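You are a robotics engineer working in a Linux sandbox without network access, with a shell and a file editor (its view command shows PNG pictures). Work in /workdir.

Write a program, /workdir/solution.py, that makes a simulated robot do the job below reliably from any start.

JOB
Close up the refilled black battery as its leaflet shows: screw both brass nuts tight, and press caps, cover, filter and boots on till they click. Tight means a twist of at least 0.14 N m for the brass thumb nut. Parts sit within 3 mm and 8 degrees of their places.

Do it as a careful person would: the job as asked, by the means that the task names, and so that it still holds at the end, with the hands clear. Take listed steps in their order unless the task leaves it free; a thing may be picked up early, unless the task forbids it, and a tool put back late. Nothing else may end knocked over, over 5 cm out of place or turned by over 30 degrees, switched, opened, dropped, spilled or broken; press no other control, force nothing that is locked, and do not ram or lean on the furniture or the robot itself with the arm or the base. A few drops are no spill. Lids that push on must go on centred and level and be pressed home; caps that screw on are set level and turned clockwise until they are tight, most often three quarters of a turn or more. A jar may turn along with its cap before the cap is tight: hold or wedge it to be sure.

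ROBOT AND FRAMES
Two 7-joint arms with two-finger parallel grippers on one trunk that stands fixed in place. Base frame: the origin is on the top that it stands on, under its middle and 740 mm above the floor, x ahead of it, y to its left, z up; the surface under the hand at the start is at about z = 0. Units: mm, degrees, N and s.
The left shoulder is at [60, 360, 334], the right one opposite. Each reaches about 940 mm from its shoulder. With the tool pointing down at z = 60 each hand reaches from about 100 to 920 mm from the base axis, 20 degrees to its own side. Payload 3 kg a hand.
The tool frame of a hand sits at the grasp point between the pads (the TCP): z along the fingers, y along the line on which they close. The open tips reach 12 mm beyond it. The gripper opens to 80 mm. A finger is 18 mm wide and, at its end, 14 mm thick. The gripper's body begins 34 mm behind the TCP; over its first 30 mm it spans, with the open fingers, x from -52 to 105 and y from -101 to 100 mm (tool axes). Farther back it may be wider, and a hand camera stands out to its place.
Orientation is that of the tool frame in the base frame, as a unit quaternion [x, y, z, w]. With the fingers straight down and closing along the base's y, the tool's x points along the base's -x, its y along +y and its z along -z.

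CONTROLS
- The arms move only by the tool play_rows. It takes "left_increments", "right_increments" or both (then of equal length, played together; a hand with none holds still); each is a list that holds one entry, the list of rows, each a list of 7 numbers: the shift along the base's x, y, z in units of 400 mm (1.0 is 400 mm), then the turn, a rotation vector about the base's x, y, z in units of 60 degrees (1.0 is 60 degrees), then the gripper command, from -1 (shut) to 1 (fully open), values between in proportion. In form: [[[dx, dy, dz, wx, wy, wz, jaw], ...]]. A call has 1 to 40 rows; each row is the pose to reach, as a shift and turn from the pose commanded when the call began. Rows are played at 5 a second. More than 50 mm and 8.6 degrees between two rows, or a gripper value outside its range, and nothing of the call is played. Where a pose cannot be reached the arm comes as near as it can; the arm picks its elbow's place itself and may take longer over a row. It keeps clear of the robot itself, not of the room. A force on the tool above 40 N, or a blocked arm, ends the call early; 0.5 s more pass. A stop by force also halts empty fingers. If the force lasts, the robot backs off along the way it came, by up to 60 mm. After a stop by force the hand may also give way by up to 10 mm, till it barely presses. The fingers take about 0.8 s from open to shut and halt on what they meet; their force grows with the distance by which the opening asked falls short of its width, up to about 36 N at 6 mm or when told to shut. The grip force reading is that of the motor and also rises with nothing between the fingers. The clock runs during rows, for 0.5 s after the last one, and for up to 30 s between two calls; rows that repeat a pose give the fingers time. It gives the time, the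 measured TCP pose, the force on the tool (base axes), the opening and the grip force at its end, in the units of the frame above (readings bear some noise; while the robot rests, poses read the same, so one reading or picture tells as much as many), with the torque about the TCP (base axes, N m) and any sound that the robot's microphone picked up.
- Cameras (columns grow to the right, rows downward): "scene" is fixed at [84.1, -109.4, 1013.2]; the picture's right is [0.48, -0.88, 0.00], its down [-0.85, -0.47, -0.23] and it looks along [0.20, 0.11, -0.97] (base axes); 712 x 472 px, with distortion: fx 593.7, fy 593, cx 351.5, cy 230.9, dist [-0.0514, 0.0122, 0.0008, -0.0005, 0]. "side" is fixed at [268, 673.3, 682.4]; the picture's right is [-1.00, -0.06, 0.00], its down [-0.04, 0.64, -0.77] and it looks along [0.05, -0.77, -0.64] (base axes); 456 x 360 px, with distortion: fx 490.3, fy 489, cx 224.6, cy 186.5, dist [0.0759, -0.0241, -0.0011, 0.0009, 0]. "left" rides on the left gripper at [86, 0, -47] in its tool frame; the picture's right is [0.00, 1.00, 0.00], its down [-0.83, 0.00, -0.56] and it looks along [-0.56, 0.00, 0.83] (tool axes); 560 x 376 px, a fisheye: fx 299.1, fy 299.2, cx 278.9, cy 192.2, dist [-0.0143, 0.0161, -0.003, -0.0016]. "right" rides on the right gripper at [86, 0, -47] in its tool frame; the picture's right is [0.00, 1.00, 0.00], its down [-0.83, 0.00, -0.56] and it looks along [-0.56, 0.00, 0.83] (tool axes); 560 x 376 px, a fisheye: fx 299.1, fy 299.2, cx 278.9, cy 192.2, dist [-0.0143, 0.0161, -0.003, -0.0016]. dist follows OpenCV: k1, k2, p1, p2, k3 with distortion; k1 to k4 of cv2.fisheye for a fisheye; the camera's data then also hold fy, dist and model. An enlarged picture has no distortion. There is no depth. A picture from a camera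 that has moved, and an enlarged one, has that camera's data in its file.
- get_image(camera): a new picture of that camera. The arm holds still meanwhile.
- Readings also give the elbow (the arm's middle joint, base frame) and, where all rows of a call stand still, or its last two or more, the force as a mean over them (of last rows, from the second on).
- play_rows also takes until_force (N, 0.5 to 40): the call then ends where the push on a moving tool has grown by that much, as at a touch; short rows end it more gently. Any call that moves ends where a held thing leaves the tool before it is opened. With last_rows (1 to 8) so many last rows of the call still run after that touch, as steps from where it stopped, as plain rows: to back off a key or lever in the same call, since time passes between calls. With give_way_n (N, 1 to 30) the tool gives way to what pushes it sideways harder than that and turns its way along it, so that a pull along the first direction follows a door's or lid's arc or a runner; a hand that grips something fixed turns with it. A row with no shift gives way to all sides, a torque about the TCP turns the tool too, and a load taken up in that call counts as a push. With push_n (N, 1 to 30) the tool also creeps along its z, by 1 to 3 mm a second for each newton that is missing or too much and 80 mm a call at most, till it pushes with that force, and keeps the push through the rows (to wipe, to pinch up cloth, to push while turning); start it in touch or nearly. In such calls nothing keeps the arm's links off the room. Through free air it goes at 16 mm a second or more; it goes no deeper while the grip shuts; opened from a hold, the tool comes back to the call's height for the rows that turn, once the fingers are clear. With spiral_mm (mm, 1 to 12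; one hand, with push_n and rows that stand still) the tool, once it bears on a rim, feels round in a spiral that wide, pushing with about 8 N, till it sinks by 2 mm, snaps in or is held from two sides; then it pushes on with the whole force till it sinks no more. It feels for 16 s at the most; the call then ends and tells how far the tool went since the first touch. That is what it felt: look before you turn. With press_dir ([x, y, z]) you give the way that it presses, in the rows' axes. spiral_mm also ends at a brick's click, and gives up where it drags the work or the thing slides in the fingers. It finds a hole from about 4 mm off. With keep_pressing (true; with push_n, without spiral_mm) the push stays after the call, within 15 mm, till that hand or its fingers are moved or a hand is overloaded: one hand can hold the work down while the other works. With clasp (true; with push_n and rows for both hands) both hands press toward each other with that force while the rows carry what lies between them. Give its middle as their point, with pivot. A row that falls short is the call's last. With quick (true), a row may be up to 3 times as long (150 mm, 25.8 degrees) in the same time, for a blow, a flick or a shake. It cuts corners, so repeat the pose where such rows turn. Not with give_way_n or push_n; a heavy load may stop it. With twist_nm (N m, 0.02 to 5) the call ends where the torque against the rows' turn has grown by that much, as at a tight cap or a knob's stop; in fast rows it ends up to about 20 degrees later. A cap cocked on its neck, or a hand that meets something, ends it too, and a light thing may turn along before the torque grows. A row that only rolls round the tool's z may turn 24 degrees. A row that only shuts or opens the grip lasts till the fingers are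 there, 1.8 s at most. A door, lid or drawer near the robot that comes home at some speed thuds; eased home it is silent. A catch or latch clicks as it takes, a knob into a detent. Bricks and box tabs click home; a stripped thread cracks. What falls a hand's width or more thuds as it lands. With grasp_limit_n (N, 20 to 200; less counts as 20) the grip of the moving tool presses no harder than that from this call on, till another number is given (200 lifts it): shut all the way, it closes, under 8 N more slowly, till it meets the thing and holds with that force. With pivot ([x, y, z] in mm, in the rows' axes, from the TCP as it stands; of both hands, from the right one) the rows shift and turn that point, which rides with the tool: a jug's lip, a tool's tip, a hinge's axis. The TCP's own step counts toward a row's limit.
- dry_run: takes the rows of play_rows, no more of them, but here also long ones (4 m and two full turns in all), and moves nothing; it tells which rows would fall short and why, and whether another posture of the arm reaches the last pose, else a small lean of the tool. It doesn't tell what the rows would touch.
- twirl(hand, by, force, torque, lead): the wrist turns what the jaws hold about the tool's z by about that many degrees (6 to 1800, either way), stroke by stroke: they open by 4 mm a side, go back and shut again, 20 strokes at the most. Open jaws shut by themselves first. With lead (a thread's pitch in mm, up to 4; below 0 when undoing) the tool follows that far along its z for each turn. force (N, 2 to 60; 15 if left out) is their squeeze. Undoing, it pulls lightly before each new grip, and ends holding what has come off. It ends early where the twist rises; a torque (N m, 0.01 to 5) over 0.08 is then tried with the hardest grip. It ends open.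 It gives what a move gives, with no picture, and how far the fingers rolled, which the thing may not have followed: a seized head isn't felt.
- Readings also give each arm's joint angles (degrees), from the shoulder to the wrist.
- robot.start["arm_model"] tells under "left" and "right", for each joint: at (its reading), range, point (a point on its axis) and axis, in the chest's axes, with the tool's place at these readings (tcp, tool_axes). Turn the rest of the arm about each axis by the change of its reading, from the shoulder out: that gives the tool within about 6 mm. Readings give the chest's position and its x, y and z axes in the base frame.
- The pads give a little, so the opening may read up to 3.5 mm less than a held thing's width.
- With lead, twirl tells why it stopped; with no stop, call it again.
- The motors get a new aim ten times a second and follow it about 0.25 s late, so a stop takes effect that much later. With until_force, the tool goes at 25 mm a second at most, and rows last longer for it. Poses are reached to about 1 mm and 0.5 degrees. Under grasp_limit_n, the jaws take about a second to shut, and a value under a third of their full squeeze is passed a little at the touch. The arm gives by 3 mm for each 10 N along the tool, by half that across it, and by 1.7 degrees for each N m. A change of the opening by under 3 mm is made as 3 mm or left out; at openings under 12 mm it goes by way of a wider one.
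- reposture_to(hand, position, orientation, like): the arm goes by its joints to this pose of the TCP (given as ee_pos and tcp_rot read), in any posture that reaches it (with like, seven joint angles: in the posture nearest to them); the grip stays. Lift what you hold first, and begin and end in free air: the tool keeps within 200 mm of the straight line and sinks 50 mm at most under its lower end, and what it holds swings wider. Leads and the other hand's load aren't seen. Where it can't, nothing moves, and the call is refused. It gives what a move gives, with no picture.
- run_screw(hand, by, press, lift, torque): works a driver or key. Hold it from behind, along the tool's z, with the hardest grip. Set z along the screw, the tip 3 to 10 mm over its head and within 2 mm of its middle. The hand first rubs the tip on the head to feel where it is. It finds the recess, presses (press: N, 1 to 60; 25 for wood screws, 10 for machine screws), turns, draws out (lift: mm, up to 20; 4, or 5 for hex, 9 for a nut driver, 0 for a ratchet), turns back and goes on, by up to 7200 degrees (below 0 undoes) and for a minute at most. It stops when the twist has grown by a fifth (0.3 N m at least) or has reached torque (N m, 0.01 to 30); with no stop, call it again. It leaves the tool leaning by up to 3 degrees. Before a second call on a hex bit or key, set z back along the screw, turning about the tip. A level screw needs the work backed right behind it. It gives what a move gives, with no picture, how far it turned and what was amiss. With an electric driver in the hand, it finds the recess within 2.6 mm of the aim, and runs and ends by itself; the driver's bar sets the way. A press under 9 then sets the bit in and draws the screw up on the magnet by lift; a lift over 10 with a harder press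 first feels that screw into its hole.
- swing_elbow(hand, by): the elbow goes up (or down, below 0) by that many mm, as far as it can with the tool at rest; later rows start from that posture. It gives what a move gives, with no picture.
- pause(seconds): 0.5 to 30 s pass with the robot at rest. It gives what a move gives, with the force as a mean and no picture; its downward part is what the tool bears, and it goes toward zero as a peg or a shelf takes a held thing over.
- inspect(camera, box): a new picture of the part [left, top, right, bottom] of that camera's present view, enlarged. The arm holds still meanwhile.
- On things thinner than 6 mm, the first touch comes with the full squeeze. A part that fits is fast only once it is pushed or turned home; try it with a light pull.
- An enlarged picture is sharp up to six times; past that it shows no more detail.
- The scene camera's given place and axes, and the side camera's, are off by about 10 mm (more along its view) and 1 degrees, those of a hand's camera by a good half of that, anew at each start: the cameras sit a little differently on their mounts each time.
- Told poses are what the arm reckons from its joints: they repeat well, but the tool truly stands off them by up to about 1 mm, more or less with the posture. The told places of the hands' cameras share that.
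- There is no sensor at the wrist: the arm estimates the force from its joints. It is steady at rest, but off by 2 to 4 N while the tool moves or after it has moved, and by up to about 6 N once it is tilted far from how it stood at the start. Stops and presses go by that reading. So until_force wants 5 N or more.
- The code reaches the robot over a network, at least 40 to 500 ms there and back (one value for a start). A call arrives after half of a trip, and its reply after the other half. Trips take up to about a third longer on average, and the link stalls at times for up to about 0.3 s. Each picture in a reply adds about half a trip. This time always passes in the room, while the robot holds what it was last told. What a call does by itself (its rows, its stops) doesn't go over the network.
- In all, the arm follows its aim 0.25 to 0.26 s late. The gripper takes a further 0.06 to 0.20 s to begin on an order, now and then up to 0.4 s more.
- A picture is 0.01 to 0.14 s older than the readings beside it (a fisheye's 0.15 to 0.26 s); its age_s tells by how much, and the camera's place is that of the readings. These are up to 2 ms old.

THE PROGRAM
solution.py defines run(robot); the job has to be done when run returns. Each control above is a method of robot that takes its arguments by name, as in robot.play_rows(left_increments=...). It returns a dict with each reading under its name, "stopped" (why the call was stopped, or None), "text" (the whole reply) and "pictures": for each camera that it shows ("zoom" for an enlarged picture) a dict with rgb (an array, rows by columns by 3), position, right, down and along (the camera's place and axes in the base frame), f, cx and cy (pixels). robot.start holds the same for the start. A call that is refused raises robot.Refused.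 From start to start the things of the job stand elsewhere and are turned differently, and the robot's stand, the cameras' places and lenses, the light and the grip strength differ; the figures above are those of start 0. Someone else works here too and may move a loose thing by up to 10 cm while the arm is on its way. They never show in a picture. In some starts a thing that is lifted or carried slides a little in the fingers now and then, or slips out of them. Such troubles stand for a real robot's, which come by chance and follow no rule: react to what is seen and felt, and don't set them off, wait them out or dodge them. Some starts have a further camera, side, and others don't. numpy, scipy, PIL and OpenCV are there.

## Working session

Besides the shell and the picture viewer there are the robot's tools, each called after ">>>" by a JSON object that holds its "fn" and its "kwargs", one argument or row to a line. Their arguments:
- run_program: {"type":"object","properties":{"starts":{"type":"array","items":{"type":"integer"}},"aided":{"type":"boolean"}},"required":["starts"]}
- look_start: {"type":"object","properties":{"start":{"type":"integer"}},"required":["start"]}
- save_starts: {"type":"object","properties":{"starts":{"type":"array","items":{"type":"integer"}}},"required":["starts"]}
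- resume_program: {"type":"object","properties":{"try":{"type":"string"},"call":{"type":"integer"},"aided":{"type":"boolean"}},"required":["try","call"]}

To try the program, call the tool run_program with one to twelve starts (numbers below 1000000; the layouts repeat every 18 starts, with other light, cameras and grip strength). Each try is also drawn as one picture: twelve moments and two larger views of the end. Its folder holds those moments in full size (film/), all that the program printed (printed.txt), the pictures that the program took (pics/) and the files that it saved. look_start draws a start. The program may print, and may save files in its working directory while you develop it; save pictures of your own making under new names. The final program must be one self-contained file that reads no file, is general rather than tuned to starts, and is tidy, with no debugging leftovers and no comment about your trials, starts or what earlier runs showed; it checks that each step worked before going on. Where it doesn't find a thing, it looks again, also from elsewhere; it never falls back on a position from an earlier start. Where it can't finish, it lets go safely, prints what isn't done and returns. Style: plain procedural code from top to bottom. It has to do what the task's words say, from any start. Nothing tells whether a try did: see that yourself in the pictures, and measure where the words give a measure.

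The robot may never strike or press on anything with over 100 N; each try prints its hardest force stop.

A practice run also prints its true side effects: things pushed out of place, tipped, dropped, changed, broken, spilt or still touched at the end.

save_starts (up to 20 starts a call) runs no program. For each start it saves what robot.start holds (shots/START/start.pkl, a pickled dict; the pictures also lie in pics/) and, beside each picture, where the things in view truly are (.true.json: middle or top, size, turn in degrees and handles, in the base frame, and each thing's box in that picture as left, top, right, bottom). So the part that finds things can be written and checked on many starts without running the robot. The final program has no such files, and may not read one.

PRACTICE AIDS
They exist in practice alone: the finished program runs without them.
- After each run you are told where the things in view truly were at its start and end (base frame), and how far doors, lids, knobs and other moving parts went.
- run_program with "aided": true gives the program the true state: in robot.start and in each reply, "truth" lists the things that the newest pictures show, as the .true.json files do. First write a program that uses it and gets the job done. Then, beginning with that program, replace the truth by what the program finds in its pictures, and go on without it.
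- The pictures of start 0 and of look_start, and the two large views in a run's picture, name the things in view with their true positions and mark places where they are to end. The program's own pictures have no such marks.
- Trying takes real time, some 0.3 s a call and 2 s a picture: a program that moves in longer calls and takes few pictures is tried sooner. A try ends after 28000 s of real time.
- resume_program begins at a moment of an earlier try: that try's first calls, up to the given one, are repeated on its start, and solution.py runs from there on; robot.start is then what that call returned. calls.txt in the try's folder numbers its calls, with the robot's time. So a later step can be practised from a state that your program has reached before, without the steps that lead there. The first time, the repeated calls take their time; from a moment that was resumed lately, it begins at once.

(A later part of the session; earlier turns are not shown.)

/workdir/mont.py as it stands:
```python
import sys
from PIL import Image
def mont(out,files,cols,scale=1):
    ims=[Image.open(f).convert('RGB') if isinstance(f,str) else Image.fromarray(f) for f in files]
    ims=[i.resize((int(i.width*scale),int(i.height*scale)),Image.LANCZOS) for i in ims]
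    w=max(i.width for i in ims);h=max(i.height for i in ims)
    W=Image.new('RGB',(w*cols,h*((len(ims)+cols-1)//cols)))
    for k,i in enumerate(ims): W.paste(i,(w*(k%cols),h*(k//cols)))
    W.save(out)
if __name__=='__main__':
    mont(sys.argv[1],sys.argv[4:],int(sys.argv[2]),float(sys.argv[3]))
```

>>> {"fn": "run_program", "kwargs": {
  "starts": [0,1,2,3,4,5,6,7,8,9,10,11],
  "aided": true
}}

```text
start 0: the program ran to its end; ended at 86 s after 70 calls; force stops 0; side effects: none; picture: runs/008_start0/film.png
truly, at the start (base frame, mm): refilled battery middle [305.0, 13.0, 58.0], turned 96.0 degrees; terminal spacer middle [248.0, -257.0, 5.0], turned -154.0 degrees; terminal spacer middle [325.0, -209.0, 5.0], turned -71.0 degrees; rubber valve cap middle [385.0, 208.0, 6.0], turned 132.0 degrees; rubber valve cap middle [204.0, 106.0, 6.0], turned -94.0 degrees; rubber valve cap middle [209.0, 1.0, 6.0], turned 18.0 degrees; rubber valve cap middle [216.0, 46.0, 6.0], turned 117.0 degrees; rubber valve cap middle [171.0, 117.0, 6.0], turned -31.0 degrees; rubber valve cap middle [159.0, 184.0, 6.0], turned -177.0 degrees; long valve cover middle [413.0, 69.0, 7.0], turned -100.0 degrees; white vent filter middle [110.0, 26.0, 9.0], turned -26.0 degrees; brass thumb nut middle [284.0, 141.0, 6.0], turned 70.0 degrees; brass thumb nut middle [359.0, -166.0, 6.0], turned -42.0 degrees; red terminal boot middle [171.0, 50.0, 15.0], turned 145.0 degrees; black terminal boot middle [349.0, -257.0, 15.0], turned -1.0 degrees; leaflet middle [589.0, -37.0, 133.0], turned -87.0 degrees
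truly, at the end (base frame, mm): refilled battery middle [305.0, 13.0, 58.0], turned 96.0 degrees; terminal spacer middle [248.0, -257.0, 5.0], turned -154.0 degrees; terminal spacer middle [325.0, -209.0, 5.0], turned -71.0 degrees; rubber valve cap middle [385.0, 208.0, 6.0], turned 132.0 degrees; rubber valve cap middle [204.0, 106.0, 6.0], turned -94.0 degrees; rubber valve cap middle [209.0, 1.0, 6.0], turned 18.0 degrees; rubber valve cap middle [216.0, 46.0, 6.0], turned 117.0 degrees; rubber valve cap middle [171.0, 117.0, 6.0], turned -31.0 degrees; rubber valve cap middle [159.0, 184.0, 6.0], turned -177.0 degrees; long valve cover middle [413.0, 69.0, 7.0], turned -100.0 degrees; white vent filter middle [110.0, 26.0, 9.0], turned -26.0 degrees; brass thumb nut middle [284.0, 141.0, 6.0], turned 70.0 degrees; brass thumb nut middle [359.0, -166.0, 6.0], turned -42.0 degrees; red terminal boot middle [171.0, 50.0, 15.0], turned 145.0 degrees; black terminal boot middle [349.0, -257.0, 15.0], turned -1.0 degrees; steel knurled nut middle [269.0, 552.0, 138.0], turned -78.0 degrees

start 1: the program ran to its end; ended at 78 s after 59 calls; force stops 0; side effects: none; picture: runs/008_start1/film.png
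truly, at the start (base frame, mm): refilled battery middle [228.0, -80.0, 58.0], turned -85.0 degrees; terminal spacer middle [120.0, -168.0, 5.0], turned -69.0 degrees; terminal spacer middle [91.0, 0.0, 5.0], turned 20.0 degrees; rubber valve cap middle [198.0, 122.0, 6.0], turned -62.0 degrees; rubber valve cap middle [440.0, 117.0, 6.0], turned -37.0 degrees; rubber valve cap middle [307.0, -129.0, 6.0], turned 129.0 degrees; rubber valve cap middle [142.0, 131.0, 6.0], turned 157.0 degrees; rubber valve cap middle [309.0, -69.0, 6.0], turned 167.0 degrees; rubber valve cap middle [60.0, -56.0, 6.0], turned 155.0 degrees; long valve cover middle [319.0, 234.0, 7.0], turned -80.0 degrees; white vent filter middle [259.0, 57.0, 9.0], turned 147.0 degrees; brass thumb nut middle [141.0, -66.0, 6.0], turned 107.0 degrees; brass thumb nut middle [297.0, -205.0, 6.0], turned -123.0 degrees; red terminal boot middle [21.0, -100.0, 15.0], turned 156.0 degrees; black terminal boot middle [334.0, -292.0, 15.0], turned 146.0 degrees; leaflet middle [555.0, -145.0, 133.0], turned -87.0 degrees
truly, at the end (base frame, mm): refilled battery middle [228.0, -80.0, 58.0], turned -85.0 degrees; terminal spacer middle [120.0, -168.0, 5.0], turned -69.0 degrees; terminal spacer middle [91.0, 0.0, 5.0], turned 20.0 degrees; rubber valve cap middle [198.0, 122.0, 6.0], turned -62.0 degrees; rubber valve cap middle [440.0, 117.0, 6.0], turned -37.0 degrees; rubber valve cap middle [307.0, -129.0, 6.0], turned 129.0 degrees; rubber valve cap middle [142.0, 131.0, 6.0], turned 157.0 degrees; rubber valve cap middle [309.0, -69.0, 6.0], turned 167.0 degrees; rubber valve cap middle [60.0, -56.0, 6.0], turned 155.0 degrees; long valve cover middle [319.0, 234.0, 7.0], turned -80.0 degrees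; white vent filter middle [259.0, 57.0, 9.0], turned 147.0 degrees; brass thumb nut middle [141.0, -66.0, 6.0], turned 107.0 degrees; brass thumb nut middle [297.0, -205.0, 6.0], turned -123.0 degrees; red terminal boot middle [21.0, -100.0, 15.0], turned 156.0 degrees; black terminal boot middle [334.0, -292.0, 15.0], turned 146.0 degrees; steel knurled nut middle [219.0, 502.0, 138.0], turned -78.0 degrees

start 2: the program ran to its end; ended at 76 s after 59 calls; force stops 0; side effects: none; picture: runs/008_start2/film.png
truly, at the start (base frame, mm): refilled battery middle [152.0, -78.0, 58.0], turned 154.0 degrees; terminal spacer middle [186.0, 66.0, 5.0], turned 163.0 degrees; terminal spacer middle [340.0, -122.0, 5.0], turned -28.0 degrees; rubber valve cap middle [245.0, 35.0, 6.0], turned 8.0 degrees; rubber valve cap middle [226.0, -178.0, 6.0], turned -71.0 degrees; rubber valve cap middle [369.0, -70.0, 6.0], turned 38.0 degrees; rubber valve cap middle [-3.0, -198.0, 6.0], turned 154.0 degrees; rubber valve cap middle [382.0, 16.0, 6.0], turned -52.0 degrees; rubber valve cap middle [355.0, -238.0, 6.0], turned -14.0 degrees; long valve cover middle [331.0, 77.0, 7.0], turned -90.0 degrees; white vent filter middle [186.0, -298.0, 9.0], turned -85.0 degrees; brass thumb nut middle [290.0, -259.0, 6.0], turned 98.0 degrees; brass thumb nut middle [158.0, -250.0, 6.0], turned -143.0 degrees; red terminal boot middle [243.0, -244.0, 15.0], turned 106.0 degrees; black terminal boot middle [375.0, -293.0, 15.0], turned 41.0 degrees; leaflet middle [553.0, -54.0, 133.0], turned -86.0 degrees
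truly, at the end (base frame, mm): refilled battery middle [152.0, -78.0, 58.0], turned 154.0 degrees; terminal spacer middle [186.0, 66.0, 5.0], turned 163.0 degrees; terminal spacer middle [340.0, -122.0, 5.0], turned -28.0 degrees; rubber valve cap middle [245.0, 35.0, 6.0], turned 8.0 degrees; rubber valve cap middle [226.0, -178.0, 6.0], turned -71.0 degrees; rubber valve cap middle [369.0, -70.0, 6.0], turned 38.0 degrees; rubber valve cap middle [-3.0, -198.0, 6.0], turned 154.0 degrees; rubber valve cap middle [382.0, 16.0, 6.0], turned -52.0 degrees; rubber valve cap middle [355.0, -238.0, 6.0], turned -14.0 degrees; long valve cover middle [331.0, 77.0, 7.0], turned -90.0 degrees; white vent filter middle [186.0, -298.0, 9.0], turned -85.0 degrees; brass thumb nut middle [290.0, -259.0, 6.0], turned 98.0 degrees; brass thumb nut middle [158.0, -250.0, 6.0], turned -143.0 degrees; red terminal boot middle [243.0, -244.0, 15.0], turned 106.0 degrees; black terminal boot middle [375.0, -293.0, 15.0], turned 41.0 degrees; lantern handle middle [228.0, 410.0, 147.0], turned -78.0 degrees

start 3: the program ran to its end; ended at 80 s after 70 calls; force stops 0; side effects: none; picture: runs/008_start3/film.png
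truly, at the start (base frame, mm): refilled battery middle [214.0, -45.0, 58.0], turned 114.0 degrees; terminal spacer middle [114.0, -65.0, 5.0], turned -130.0 degrees; terminal spacer middle [94.0, -113.0, 5.0], turned -61.0 degrees; rubber valve cap middle [383.0, 111.0, 6.0], turned 177.0 degrees; rubber valve cap middle [410.0, -43.0, 6.0], turned 86.0 degrees; rubber valve cap middle [154.0, 152.0, 6.0], turned -132.0 degrees; rubber valve cap middle [60.0, -214.0, 6.0], turned 94.0 degrees; rubber valve cap middle [276.0, -201.0, 6.0], turned -174.0 degrees; rubber valve cap middle [384.0, -78.0, 6.0], turned -115.0 degrees; long valve cover middle [237.0, 161.0, 7.0], turned -96.0 degrees; white vent filter middle [364.0, -173.0, 9.0], turned 60.0 degrees; brass thumb nut middle [333.0, -303.0, 6.0], turned 86.0 degrees; brass thumb nut middle [329.0, -111.0, 6.0], turned -168.0 degrees; red terminal boot middle [320.0, -46.0, 15.0], turned 117.0 degrees; black terminal boot middle [114.0, -205.0, 15.0], turned 52.0 degrees; leaflet middle [544.0, -167.0, 133.0], turned -91.0 degrees
truly, at the end (base frame, mm): refilled battery middle [214.0, -45.0, 58.0], turned 114.0 degrees; terminal spacer middle [114.0, -65.0, 5.0], turned -130.0 degrees; terminal spacer middle [94.0, -113.0, 5.0], turned -61.0 degrees; rubber valve cap middle [383.0, 111.0, 6.0], turned 177.0 degrees; rubber valve cap middle [410.0, -43.0, 6.0], turned 86.0 degrees; rubber valve cap middle [154.0, 152.0, 6.0], turned -132.0 degrees; rubber valve cap middle [60.0, -214.0, 6.0], turned 94.0 degrees; rubber valve cap middle [276.0, -201.0, 6.0], turned -174.0 degrees; rubber valve cap middle [384.0, -78.0, 6.0], turned -115.0 degrees; long valve cover middle [237.0, 161.0, 7.0], turned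 -96.0 degrees; white vent filter middle [364.0, -173.0, 9.0], turned 60.0 degrees; brass thumb nut middle [333.0, -303.0, 6.0], turned 86.0 degrees; brass thumb nut middle [329.0, -111.0, 6.0], turned -168.0 degrees; red terminal boot middle [320.0, -46.0, 15.0], turned 117.0 degrees; black terminal boot middle [114.0, -205.0, 15.0], turned 52.0 degrees; lantern handle middle [228.0, 460.0, 147.0], turned -78.0 degrees
right [189.38162294 -95.35577126 214.14783278] right hand out of reach, approached as far as the arm can: row 9 (row 9: joint 2, 4 at its end (1 is at the shoulder); short by 6.0 mm and 6.0 degrees)

start 4: the program ran to its end; ended at 77 s after 70 calls; force stops 0; side effects: none; picture: runs/008_start4/film.png
truly, at the start (base frame, mm): refilled battery middle [261.0, -30.0, 58.0], turned -101.0 degrees; terminal spacer middle [358.0, 87.0, 5.0], turned 176.0 degrees; terminal spacer middle [149.0, 8.0, 5.0], turned 50.0 degrees; rubber valve cap middle [398.0, 0.0, 6.0], turned 83.0 degrees; rubber valve cap middle [352.0, 181.0, 6.0], turned -33.0 degrees; rubber valve cap middle [398.0, 55.0, 6.0], turned 76.0 degrees; rubber valve cap middle [254.0, 138.0, 6.0], turned 163.0 degrees; rubber valve cap middle [210.0, 184.0, 6.0], turned -179.0 degrees; rubber valve cap middle [241.0, 261.0, 6.0], turned 127.0 degrees; long valve cover middle [126.0, 198.0, 7.0], turned 89.0 degrees; white vent filter middle [432.0, 18.0, 9.0], turned 64.0 degrees; brass thumb nut middle [348.0, -47.0, 6.0], turned -102.0 degrees; brass thumb nut middle [352.0, -185.0, 6.0], turned 35.0 degrees; red terminal boot middle [130.0, -148.0, 15.0], turned 163.0 degrees; black terminal boot middle [403.0, -64.0, 15.0], turned 16.0 degrees; leaflet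 middle [611.0, -10.0, 133.0], turned -83.0 degrees
truly, at the end (base frame, mm): refilled battery middle [261.0, -30.0, 58.0], turned -101.0 degrees; terminal spacer middle [358.0, 87.0, 5.0], turned 176.0 degrees; terminal spacer middle [149.0, 8.0, 5.0], turned 50.0 degrees; rubber valve cap middle [398.0, 0.0, 6.0], turned 83.0 degrees; rubber valve cap middle [352.0, 181.0, 6.0], turned -33.0 degrees; rubber valve cap middle [398.0, 55.0, 6.0], turned 76.0 degrees; rubber valve cap middle [254.0, 138.0, 6.0], turned 163.0 degrees; rubber valve cap middle [210.0, 184.0, 6.0], turned -179.0 degrees; rubber valve cap middle [241.0, 261.0, 6.0], turned 127.0 degrees; long valve cover middle [126.0, 198.0, 7.0], turned 89.0 degrees; white vent filter middle [432.0, 18.0, 9.0], turned 64.0 degrees; brass thumb nut middle [348.0, -47.0, 6.0], turned -102.0 degrees; brass thumb nut middle [352.0, -185.0, 6.0], turned 35.0 degrees; red terminal boot middle [130.0, -148.0, 15.0], turned 163.0 degrees; black terminal boot middle [403.0, -64.0, 15.0], turned 16.0 degrees; empty battery case middle [273.0, -610.0, 46.0], turned -90.0 degrees

start 5: the program ran to its end; ended at 103 s after 70 calls; force stops 0; side effects: none; picture: runs/008_start5/film.png
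truly, at the start (base frame, mm): refilled battery middle [344.0, -103.0, 58.0], turned -1.0 degrees; terminal spacer middle [321.0, -319.0, 5.0], turned 10.0 degrees; terminal spacer middle [236.0, -38.0, 5.0], turned -133.0 degrees; rubber valve cap middle [289.0, 164.0, 6.0], turned -91.0 degrees; rubber valve cap middle [100.0, -98.0, 6.0], turned 177.0 degrees; rubber valve cap middle [311.0, 115.0, 6.0], turned -110.0 degrees; rubber valve cap middle [280.0, -217.0, 6.0], turned -90.0 degrees; rubber valve cap middle [114.0, -9.0, 6.0], turned 120.0 degrees; rubber valve cap middle [121.0, -56.0, 6.0], turned -161.0 degrees; long valve cover middle [401.0, 71.0, 7.0], turned -107.0 degrees; white vent filter middle [295.0, -254.0, 9.0], turned -36.0 degrees; brass thumb nut middle [245.0, -312.0, 6.0], turned 5.0 degrees; brass thumb nut middle [420.0, -312.0, 6.0], turned -57.0 degrees; red terminal boot middle [53.0, -148.0, 15.0], turned -148.0 degrees; black terminal boot middle [373.0, -207.0, 15.0], turned 43.0 degrees; leaflet middle [612.0, -217.0, 133.0], turned -86.0 degrees
truly, at the end (base frame, mm): refilled battery middle [344.0, -103.0, 58.0], turned -1.0 degrees; terminal spacer middle [321.0, -319.0, 5.0], turned 10.0 degrees; terminal spacer middle [236.0, -38.0, 5.0], turned -133.0 degrees; rubber valve cap middle [289.0, 164.0, 6.0], turned -91.0 degrees; rubber valve cap middle [100.0, -98.0, 6.0], turned 177.0 degrees; rubber valve cap middle [311.0, 115.0, 6.0], turned -110.0 degrees; rubber valve cap middle [280.0, -217.0, 6.0], turned -90.0 degrees; rubber valve cap middle [114.0, -9.0, 6.0], turned 120.0 degrees; rubber valve cap middle [121.0, -56.0, 6.0], turned -161.0 degrees; long valve cover middle [401.0, 71.0, 7.0], turned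 -107.0 degrees; white vent filter middle [295.0, -254.0, 9.0], turned -36.0 degrees; brass thumb nut middle [245.0, -312.0, 6.0], turned 5.0 degrees; brass thumb nut middle [420.0, -312.0, 6.0], turned -57.0 degrees; red terminal boot middle [53.0, -148.0, 15.0], turned -148.0 degrees; black terminal boot middle [373.0, -207.0, 15.0], turned 43.0 degrees; steel knurled nut middle [269.0, 452.0, 138.0], turned -78.0 degrees

start 6: the program ran to its end; ended at 76 s after 70 calls; force stops 0; side effects: none; picture: runs/008_start6/film.png
truly, at the start (base frame, mm): refilled battery middle [323.0, 9.0, 58.0], turned 94.0 degrees; terminal spacer middle [220.0, 103.0, 5.0], turned -75.0 degrees; terminal spacer middle [414.0, 48.0, 5.0], turned -156.0 degrees; rubber valve cap middle [185.0, -53.0, 6.0], turned -152.0 degrees; rubber valve cap middle [258.0, 188.0, 6.0], turned -165.0 degrees; rubber valve cap middle [414.0, -19.0, 6.0], turned -170.0 degrees; rubber valve cap middle [349.0, -125.0, 6.0], turned 113.0 degrees; rubber valve cap middle [260.0, 229.0, 6.0], turned -25.0 degrees; rubber valve cap middle [226.0, 184.0, 6.0], turned 84.0 degrees; long valve cover middle [405.0, 200.0, 7.0], turned -98.0 degrees; white vent filter middle [146.0, -130.0, 9.0], turned -132.0 degrees; brass thumb nut middle [462.0, 88.0, 6.0], turned -145.0 degrees; brass thumb nut middle [235.0, -168.0, 6.0], turned 104.0 degrees; red terminal boot middle [171.0, -4.0, 15.0], turned 0.0 degrees; black terminal boot middle [226.0, -28.0, 15.0], turned 165.0 degrees; leaflet middle [609.0, -69.0, 133.0], turned -84.0 degrees
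truly, at the end (base frame, mm): refilled battery middle [323.0, 9.0, 58.0], turned 94.0 degrees; terminal spacer middle [220.0, 103.0, 5.0], turned -75.0 degrees; terminal spacer middle [414.0, 48.0, 5.0], turned -156.0 degrees; rubber valve cap middle [185.0, -53.0, 6.0], turned -152.0 degrees; rubber valve cap middle [258.0, 188.0, 6.0], turned -165.0 degrees; rubber valve cap middle [414.0, -19.0, 6.0], turned -170.0 degrees; rubber valve cap middle [349.0, -125.0, 6.0], turned 113.0 degrees; rubber valve cap middle [260.0, 229.0, 6.0], turned -25.0 degrees; rubber valve cap middle [226.0, 184.0, 6.0], turned 84.0 degrees; long valve cover middle [405.0, 200.0, 7.0], turned -98.0 degrees; white vent filter middle [146.0, -130.0, 9.0], turned -132.0 degrees; brass thumb nut middle [462.0, 88.0, 6.0], turned -145.0 degrees; brass thumb nut middle [235.0, -168.0, 6.0], turned 104.0 degrees; red terminal boot middle [171.0, -4.0, 15.0], turned 0.0 degrees; black terminal boot middle [226.0, -28.0, 15.0], turned 165.0 degrees; lantern handle middle [278.0, 510.0, 147.0], turned -78.0 degrees

start 7: the program ran to its end; ended at 75 s after 70 calls; force stops 0; side effects: none; picture: runs/008_start7/film.png
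truly, at the start (base frame, mm): refilled battery middle [170.0, 28.0, 58.0], turned -24.0 degrees; terminal spacer middle [133.0, 134.0, 5.0], turned -17.0 degrees; terminal spacer middle [264.0, -196.0, 5.0], turned -15.0 degrees; rubber valve cap middle [397.0, -68.0, 6.0], turned -90.0 degrees; rubber valve cap middle [220.0, 271.0, 6.0], turned -47.0 degrees; rubber valve cap middle [62.0, 175.0, 6.0], turned -20.0 degrees; rubber valve cap middle [304.0, 201.0, 6.0], turned 53.0 degrees; rubber valve cap middle [327.0, 28.0, 6.0], turned 138.0 degrees; rubber valve cap middle [331.0, -23.0, 6.0], turned 64.0 degrees; long valve cover middle [407.0, 229.0, 7.0], turned -110.0 degrees; white vent filter middle [186.0, -112.0, 9.0], turned -123.0 degrees; brass thumb nut middle [470.0, -202.0, 6.0], turned -23.0 degrees; brass thumb nut middle [328.0, 159.0, 6.0], turned 34.0 degrees; red terminal boot middle [343.0, -129.0, 15.0], turned -88.0 degrees; black terminal boot middle [289.0, -141.0, 15.0], turned 150.0 degrees; leaflet middle [621.0, 46.0, 133.0], turned -89.0 degrees
truly, at the end (base frame, mm): refilled battery middle [170.0, 28.0, 58.0], turned -24.0 degrees; terminal spacer middle [133.0, 134.0, 5.0], turned -17.0 degrees; terminal spacer middle [264.0, -196.0, 5.0], turned -15.0 degrees; rubber valve cap middle [397.0, -68.0, 6.0], turned -90.0 degrees; rubber valve cap middle [220.0, 271.0, 6.0], turned -47.0 degrees; rubber valve cap middle [62.0, 175.0, 6.0], turned -20.0 degrees; rubber valve cap middle [304.0, 201.0, 6.0], turned 53.0 degrees; rubber valve cap middle [327.0, 28.0, 6.0], turned 138.0 degrees; rubber valve cap middle [331.0, -23.0, 6.0], turned 64.0 degrees; long valve cover middle [407.0, 229.0, 7.0], turned -110.0 degrees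; white vent filter middle [186.0, -112.0, 9.0], turned -123.0 degrees; brass thumb nut middle [470.0, -202.0, 6.0], turned -23.0 degrees; brass thumb nut middle [328.0, 159.0, 6.0], turned 34.0 degrees; red terminal boot middle [343.0, -129.0, 15.0], turned -88.0 degrees; black terminal boot middle [289.0, -141.0, 15.0], turned 150.0 degrees; lantern hood middle [278.0, 510.0, 101.0], turned -78.0 degrees
left [152.37115265  81.20706654 214.14783278] left hand out of reach, approached as far as the arm can: row 9 (row 9: joint 2, 4 at its end (1 is at the shoulder); short by 6.0 mm and 6.0 degrees)

start 8: the program ran to its end; ended at 69 s after 59 calls; force stops 0; side effects: none; picture: runs/008_start8/film.png
truly, at the start (base frame, mm): refilled battery middle [56.0, 160.0, 58.0], turned -121.0 degrees; terminal spacer middle [288.0, 265.0, 5.0], turned 55.0 degrees; terminal spacer middle [342.0, 361.0, 5.0], turned -16.0 degrees; rubber valve cap middle [336.0, 104.0, 6.0], turned -174.0 degrees; rubber valve cap middle [165.0, 442.0, 6.0], turned 67.0 degrees; rubber valve cap middle [73.0, 517.0, 6.0], turned 160.0 degrees; rubber valve cap middle [284.0, 332.0, 6.0], turned -35.0 degrees; rubber valve cap middle [214.0, 104.0, 6.0], turned -48.0 degrees; rubber valve cap middle [221.0, 342.0, 6.0], turned 88.0 degrees; long valve cover middle [253.0, 472.0, 7.0], turned 90.0 degrees; white vent filter middle [224.0, 300.0, 9.0], turned 163.0 degrees; brass thumb nut middle [340.0, 402.0, 6.0], turned 33.0 degrees; brass thumb nut middle [325.0, 8.0, 6.0], turned -133.0 degrees; red terminal boot middle [382.0, 122.0, 15.0], turned 83.0 degrees; black terminal boot middle [117.0, 24.0, 15.0], turned 57.0 degrees; leaflet middle [539.0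, 177.0, 133.0], turned -91.0 degrees
truly, at the end (base frame, mm): refilled battery middle [56.0, 160.0, 58.0], turned -121.0 degrees; terminal spacer middle [288.0, 265.0, 5.0], turned 55.0 degrees; terminal spacer middle [342.0, 361.0, 5.0], turned -16.0 degrees; rubber valve cap middle [336.0, 104.0, 6.0], turned -174.0 degrees; rubber valve cap middle [165.0, 442.0, 6.0], turned 67.0 degrees; rubber valve cap middle [73.0, 517.0, 6.0], turned 160.0 degrees; rubber valve cap middle [284.0, 332.0, 6.0], turned -35.0 degrees; rubber valve cap middle [214.0, 104.0, 6.0], turned -48.0 degrees; rubber valve cap middle [221.0, 342.0, 6.0], turned 88.0 degrees; long valve cover middle [253.0, 472.0, 7.0], turned 90.0 degrees; white vent filter middle [224.0, 300.0, 9.0], turned 163.0 degrees; brass thumb nut middle [340.0, 402.0, 6.0], turned 33.0 degrees; brass thumb nut middle [325.0, 8.0, 6.0], turned -133.0 degrees; red terminal boot middle [382.0, 122.0, 15.0], turned 83.0 degrees; black terminal boot middle [117.0, 24.0, 15.0], turned 57.0 degrees; steel knurled nut middle [237.0, 718.0, 138.0], turned -78.0 degrees
right [ 55.73689379 194.20380696 269.61490396] right hand out of reach, approached as far as the arm can: row 6 (row 6: the arm would meet the other arm; short by 28.0 mm and 8.0 degrees)
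right [ 53.40868692 160.92065004 203.205     ] right hand out of reach, approached as far as the arm can: row 1 (row 1: the arm would meet the other arm; short by 14.0 mm and 8.0 degrees)
right [ 56.43115246 103.95018024 214.14783278] right hand out of reach, approached as far as the arm can: row 1 (row 1: the arm would meet the other arm; short by 26.0 mm and 8.0 degrees)
right [ 58.57684343 160.96040509 203.205     ] right hand out of reach, approached as far as the arm can: row 1 (row 1: the arm would meet the other arm; short by 37.0 mm and 6.0 degrees)

start 9: the program ran to its end; ended at 89 s after 70 calls; force stops 0; side effects: none; picture: runs/008_start9/film.png
truly, at the start (base frame, mm): refilled battery middle [269.0, -34.0, 58.0], turned 5.0 degrees; terminal spacer middle [204.0, 49.0, 5.0], turned -171.0 degrees; terminal spacer middle [132.0, -101.0, 5.0], turned 10.0 degrees; rubber valve cap middle [203.0, 264.0, 6.0], turned 127.0 degrees; rubber valve cap middle [264.0, 326.0, 6.0], turned 94.0 degrees; rubber valve cap middle [261.0, 208.0, 6.0], turned 41.0 degrees; rubber valve cap middle [385.0, 139.0, 6.0], turned -31.0 degrees; rubber valve cap middle [72.0, 130.0, 6.0], turned -116.0 degrees; rubber valve cap middle [393.0, 69.0, 6.0], turned 40.0 degrees; long valve cover middle [421.0, 251.0, 7.0], turned -77.0 degrees; white vent filter middle [439.0, -20.0, 9.0], turned -23.0 degrees; brass thumb nut middle [268.0, 77.0, 6.0], turned -2.0 degrees; brass thumb nut middle [181.0, 206.0, 6.0], turned 0.0 degrees; red terminal boot middle [309.0, 186.0, 15.0], turned 67.0 degrees; black terminal boot middle [128.0, 4.0, 15.0], turned 85.0 degrees; steel knurled nut middle [287.0, 568.0, 138.0], turned -78.0 degrees
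truly, at the end (base frame, mm): refilled battery middle [269.0, -34.0, 58.0], turned 5.0 degrees; terminal spacer middle [204.0, 49.0, 5.0], turned -171.0 degrees; terminal spacer middle [132.0, -101.0, 5.0], turned 10.0 degrees; rubber valve cap middle [203.0, 264.0, 6.0], turned 127.0 degrees; rubber valve cap middle [264.0, 326.0, 6.0], turned 94.0 degrees; rubber valve cap middle [261.0, 208.0, 6.0], turned 41.0 degrees; rubber valve cap middle [385.0, 139.0, 6.0], turned -31.0 degrees; rubber valve cap middle [72.0, 130.0, 6.0], turned -116.0 degrees; rubber valve cap middle [393.0, 69.0, 6.0], turned 40.0 degrees; long valve cover middle [421.0, 251.0, 7.0], turned -77.0 degrees; white vent filter middle [439.0, -20.0, 9.0], turned -23.0 degrees; brass thumb nut middle [268.0, 77.0, 6.0], turned -2.0 degrees; brass thumb nut middle [181.0, 206.0, 6.0], turned 0.0 degrees; red terminal boot middle [309.0, 186.0, 15.0], turned 67.0 degrees; black terminal boot middle [128.0, 4.0, 15.0], turned 85.0 degrees; lantern handle middle [278.0, 610.0, 147.0], turned -78.0 degrees

start 10: the program ran to its end; ended at 77 s after 70 calls; force stops 0; side effects: none; picture: runs/008_start10/film.png
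truly, at the start (base frame, mm): refilled battery middle [271.0, -16.0, 58.0], turned -93.0 degrees; terminal spacer middle [362.0, -16.0, 5.0], turned -106.0 degrees; terminal spacer middle [389.0, -154.0, 5.0], turned 120.0 degrees; rubber valve cap middle [283.0, -156.0, 6.0], turned -17.0 degrees; rubber valve cap middle [451.0, -34.0, 6.0], turned -140.0 degrees; rubber valve cap middle [313.0, 228.0, 6.0], turned 4.0 degrees; rubber valve cap middle [166.0, 78.0, 6.0], turned -13.0 degrees; rubber valve cap middle [177.0, -6.0, 6.0], turned -89.0 degrees; rubber valve cap middle [49.0, 149.0, 6.0], turned -163.0 degrees; long valve cover middle [429.0, 80.0, 7.0], turned 107.0 degrees; white vent filter middle [228.0, -161.0, 9.0], turned -29.0 degrees; brass thumb nut middle [88.0, -108.0, 6.0], turned 137.0 degrees; brass thumb nut middle [376.0, -56.0, 6.0], turned -180.0 degrees; red terminal boot middle [253.0, -251.0, 15.0], turned 173.0 degrees; black terminal boot middle [451.0, -142.0, 15.0], turned -139.0 degrees; plate pack middle [371.0, -316.0, 60.0], turned -90.0 degrees
truly, at the end (base frame, mm): refilled battery middle [271.0, -16.0, 58.0], turned -93.0 degrees; terminal spacer middle [362.0, -16.0, 5.0], turned -106.0 degrees; terminal spacer middle [389.0, -154.0, 5.0], turned 120.0 degrees; rubber valve cap middle [283.0, -156.0, 6.0], turned -17.0 degrees; rubber valve cap middle [451.0, -34.0, 6.0], turned -140.0 degrees; rubber valve cap middle [313.0, 228.0, 6.0], turned 4.0 degrees; rubber valve cap middle [166.0, 78.0, 6.0], turned -13.0 degrees; rubber valve cap middle [177.0, -6.0, 6.0], turned -89.0 degrees; rubber valve cap middle [49.0, 149.0, 6.0], turned -163.0 degrees; long valve cover middle [429.0, 80.0, 7.0], turned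 107.0 degrees; white vent filter middle [228.0, -161.0, 9.0], turned -29.0 degrees; brass thumb nut middle [88.0, -108.0, 6.0], turned 137.0 degrees; brass thumb nut middle [376.0, -56.0, 6.0], turned -180.0 degrees; red terminal boot middle [253.0, -251.0, 15.0], turned 173.0 degrees; black terminal boot middle [451.0, -142.0, 15.0], turned -139.0 degrees; steel knurled nut middle [269.0, 552.0, 138.0], turned -78.0 degrees

start 11: the program ran to its end; ended at 76 s after 70 calls; force stops 0; side effects: none; picture: runs/008_start11/film.png
truly, at the start (base frame, mm): refilled battery middle [332.0, -65.0, 58.0], turned 178.0 degrees; terminal spacer middle [202.0, -110.0, 5.0], turned 178.0 degrees; terminal spacer middle [510.0, -245.0, 5.0], turned -74.0 degrees; rubber valve cap middle [261.0, -155.0, 6.0], turned 108.0 degrees; rubber valve cap middle [196.0, 9.0, 6.0], turned -175.0 degrees; rubber valve cap middle [119.0, -97.0, 6.0], turned -86.0 degrees; rubber valve cap middle [146.0, 253.0, 6.0], turned 98.0 degrees; rubber valve cap middle [220.0, 192.0, 6.0], turned 63.0 degrees; rubber valve cap middle [180.0, 145.0, 6.0], turned 6.0 degrees; long valve cover middle [394.0, 73.0, 7.0], turned -180.0 degrees; white vent filter middle [252.0, 145.0, 9.0], turned -164.0 degrees; brass thumb nut middle [265.0, 63.0, 6.0], turned -118.0 degrees; brass thumb nut middle [88.0, -45.0, 6.0], turned 69.0 degrees; red terminal boot middle [436.0, 137.0, 15.0], turned 43.0 degrees; black terminal boot middle [208.0, -155.0, 15.0], turned -147.0 degrees; leaflet middle [587.0, 15.0, 133.0], turned -91.0 degrees
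truly, at the end (base frame, mm): refilled battery middle [332.0, -65.0, 58.0], turned 178.0 degrees; terminal spacer middle [202.0, -110.0, 5.0], turned 178.0 degrees; terminal spacer middle [510.0, -245.0, 5.0], turned -74.0 degrees; rubber valve cap middle [261.0, -155.0, 6.0], turned 108.0 degrees; rubber valve cap middle [196.0, 9.0, 6.0], turned -175.0 degrees; rubber valve cap middle [119.0, -97.0, 6.0], turned -86.0 degrees; rubber valve cap middle [146.0, 253.0, 6.0], turned 98.0 degrees; rubber valve cap middle [220.0, 192.0, 6.0], turned 63.0 degrees; rubber valve cap middle [180.0, 145.0, 6.0], turned 6.0 degrees; long valve cover middle [394.0, 73.0, 7.0], turned -180.0 degrees; white vent filter middle [252.0, 145.0, 9.0], turned -164.0 degrees; brass thumb nut middle [265.0, 63.0, 6.0], turned -118.0 degrees; brass thumb nut middle [88.0, -45.0, 6.0], turned 69.0 degrees; red terminal boot middle [436.0, 137.0, 15.0], turned 43.0 degrees; black terminal boot middle [208.0, -155.0, 15.0], turned -147.0 degrees; steel knurled nut middle [269.0, 552.0, 138.0], turned -78.0 degrees
```

```bash
cd /workdir; cat > dev/v4.py <<'E'
from ba import *
sys.path.insert(0,'/workdir')
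from mont import mont
ims=[]
for s,i in ((1,8),(3,8),(5,7),(8,1),(10,9),(2,4)):
    L=[l for l in pickle.load(open(f'runs/008_start{s}/log.pkl','rb')) if l['tag']=='sz']
    ims.append(L[i]['pic']['rgb'])
mont('pics/m.png',ims,3,1)
E
python3 dev/v4.py
```

```text
(no output)
```

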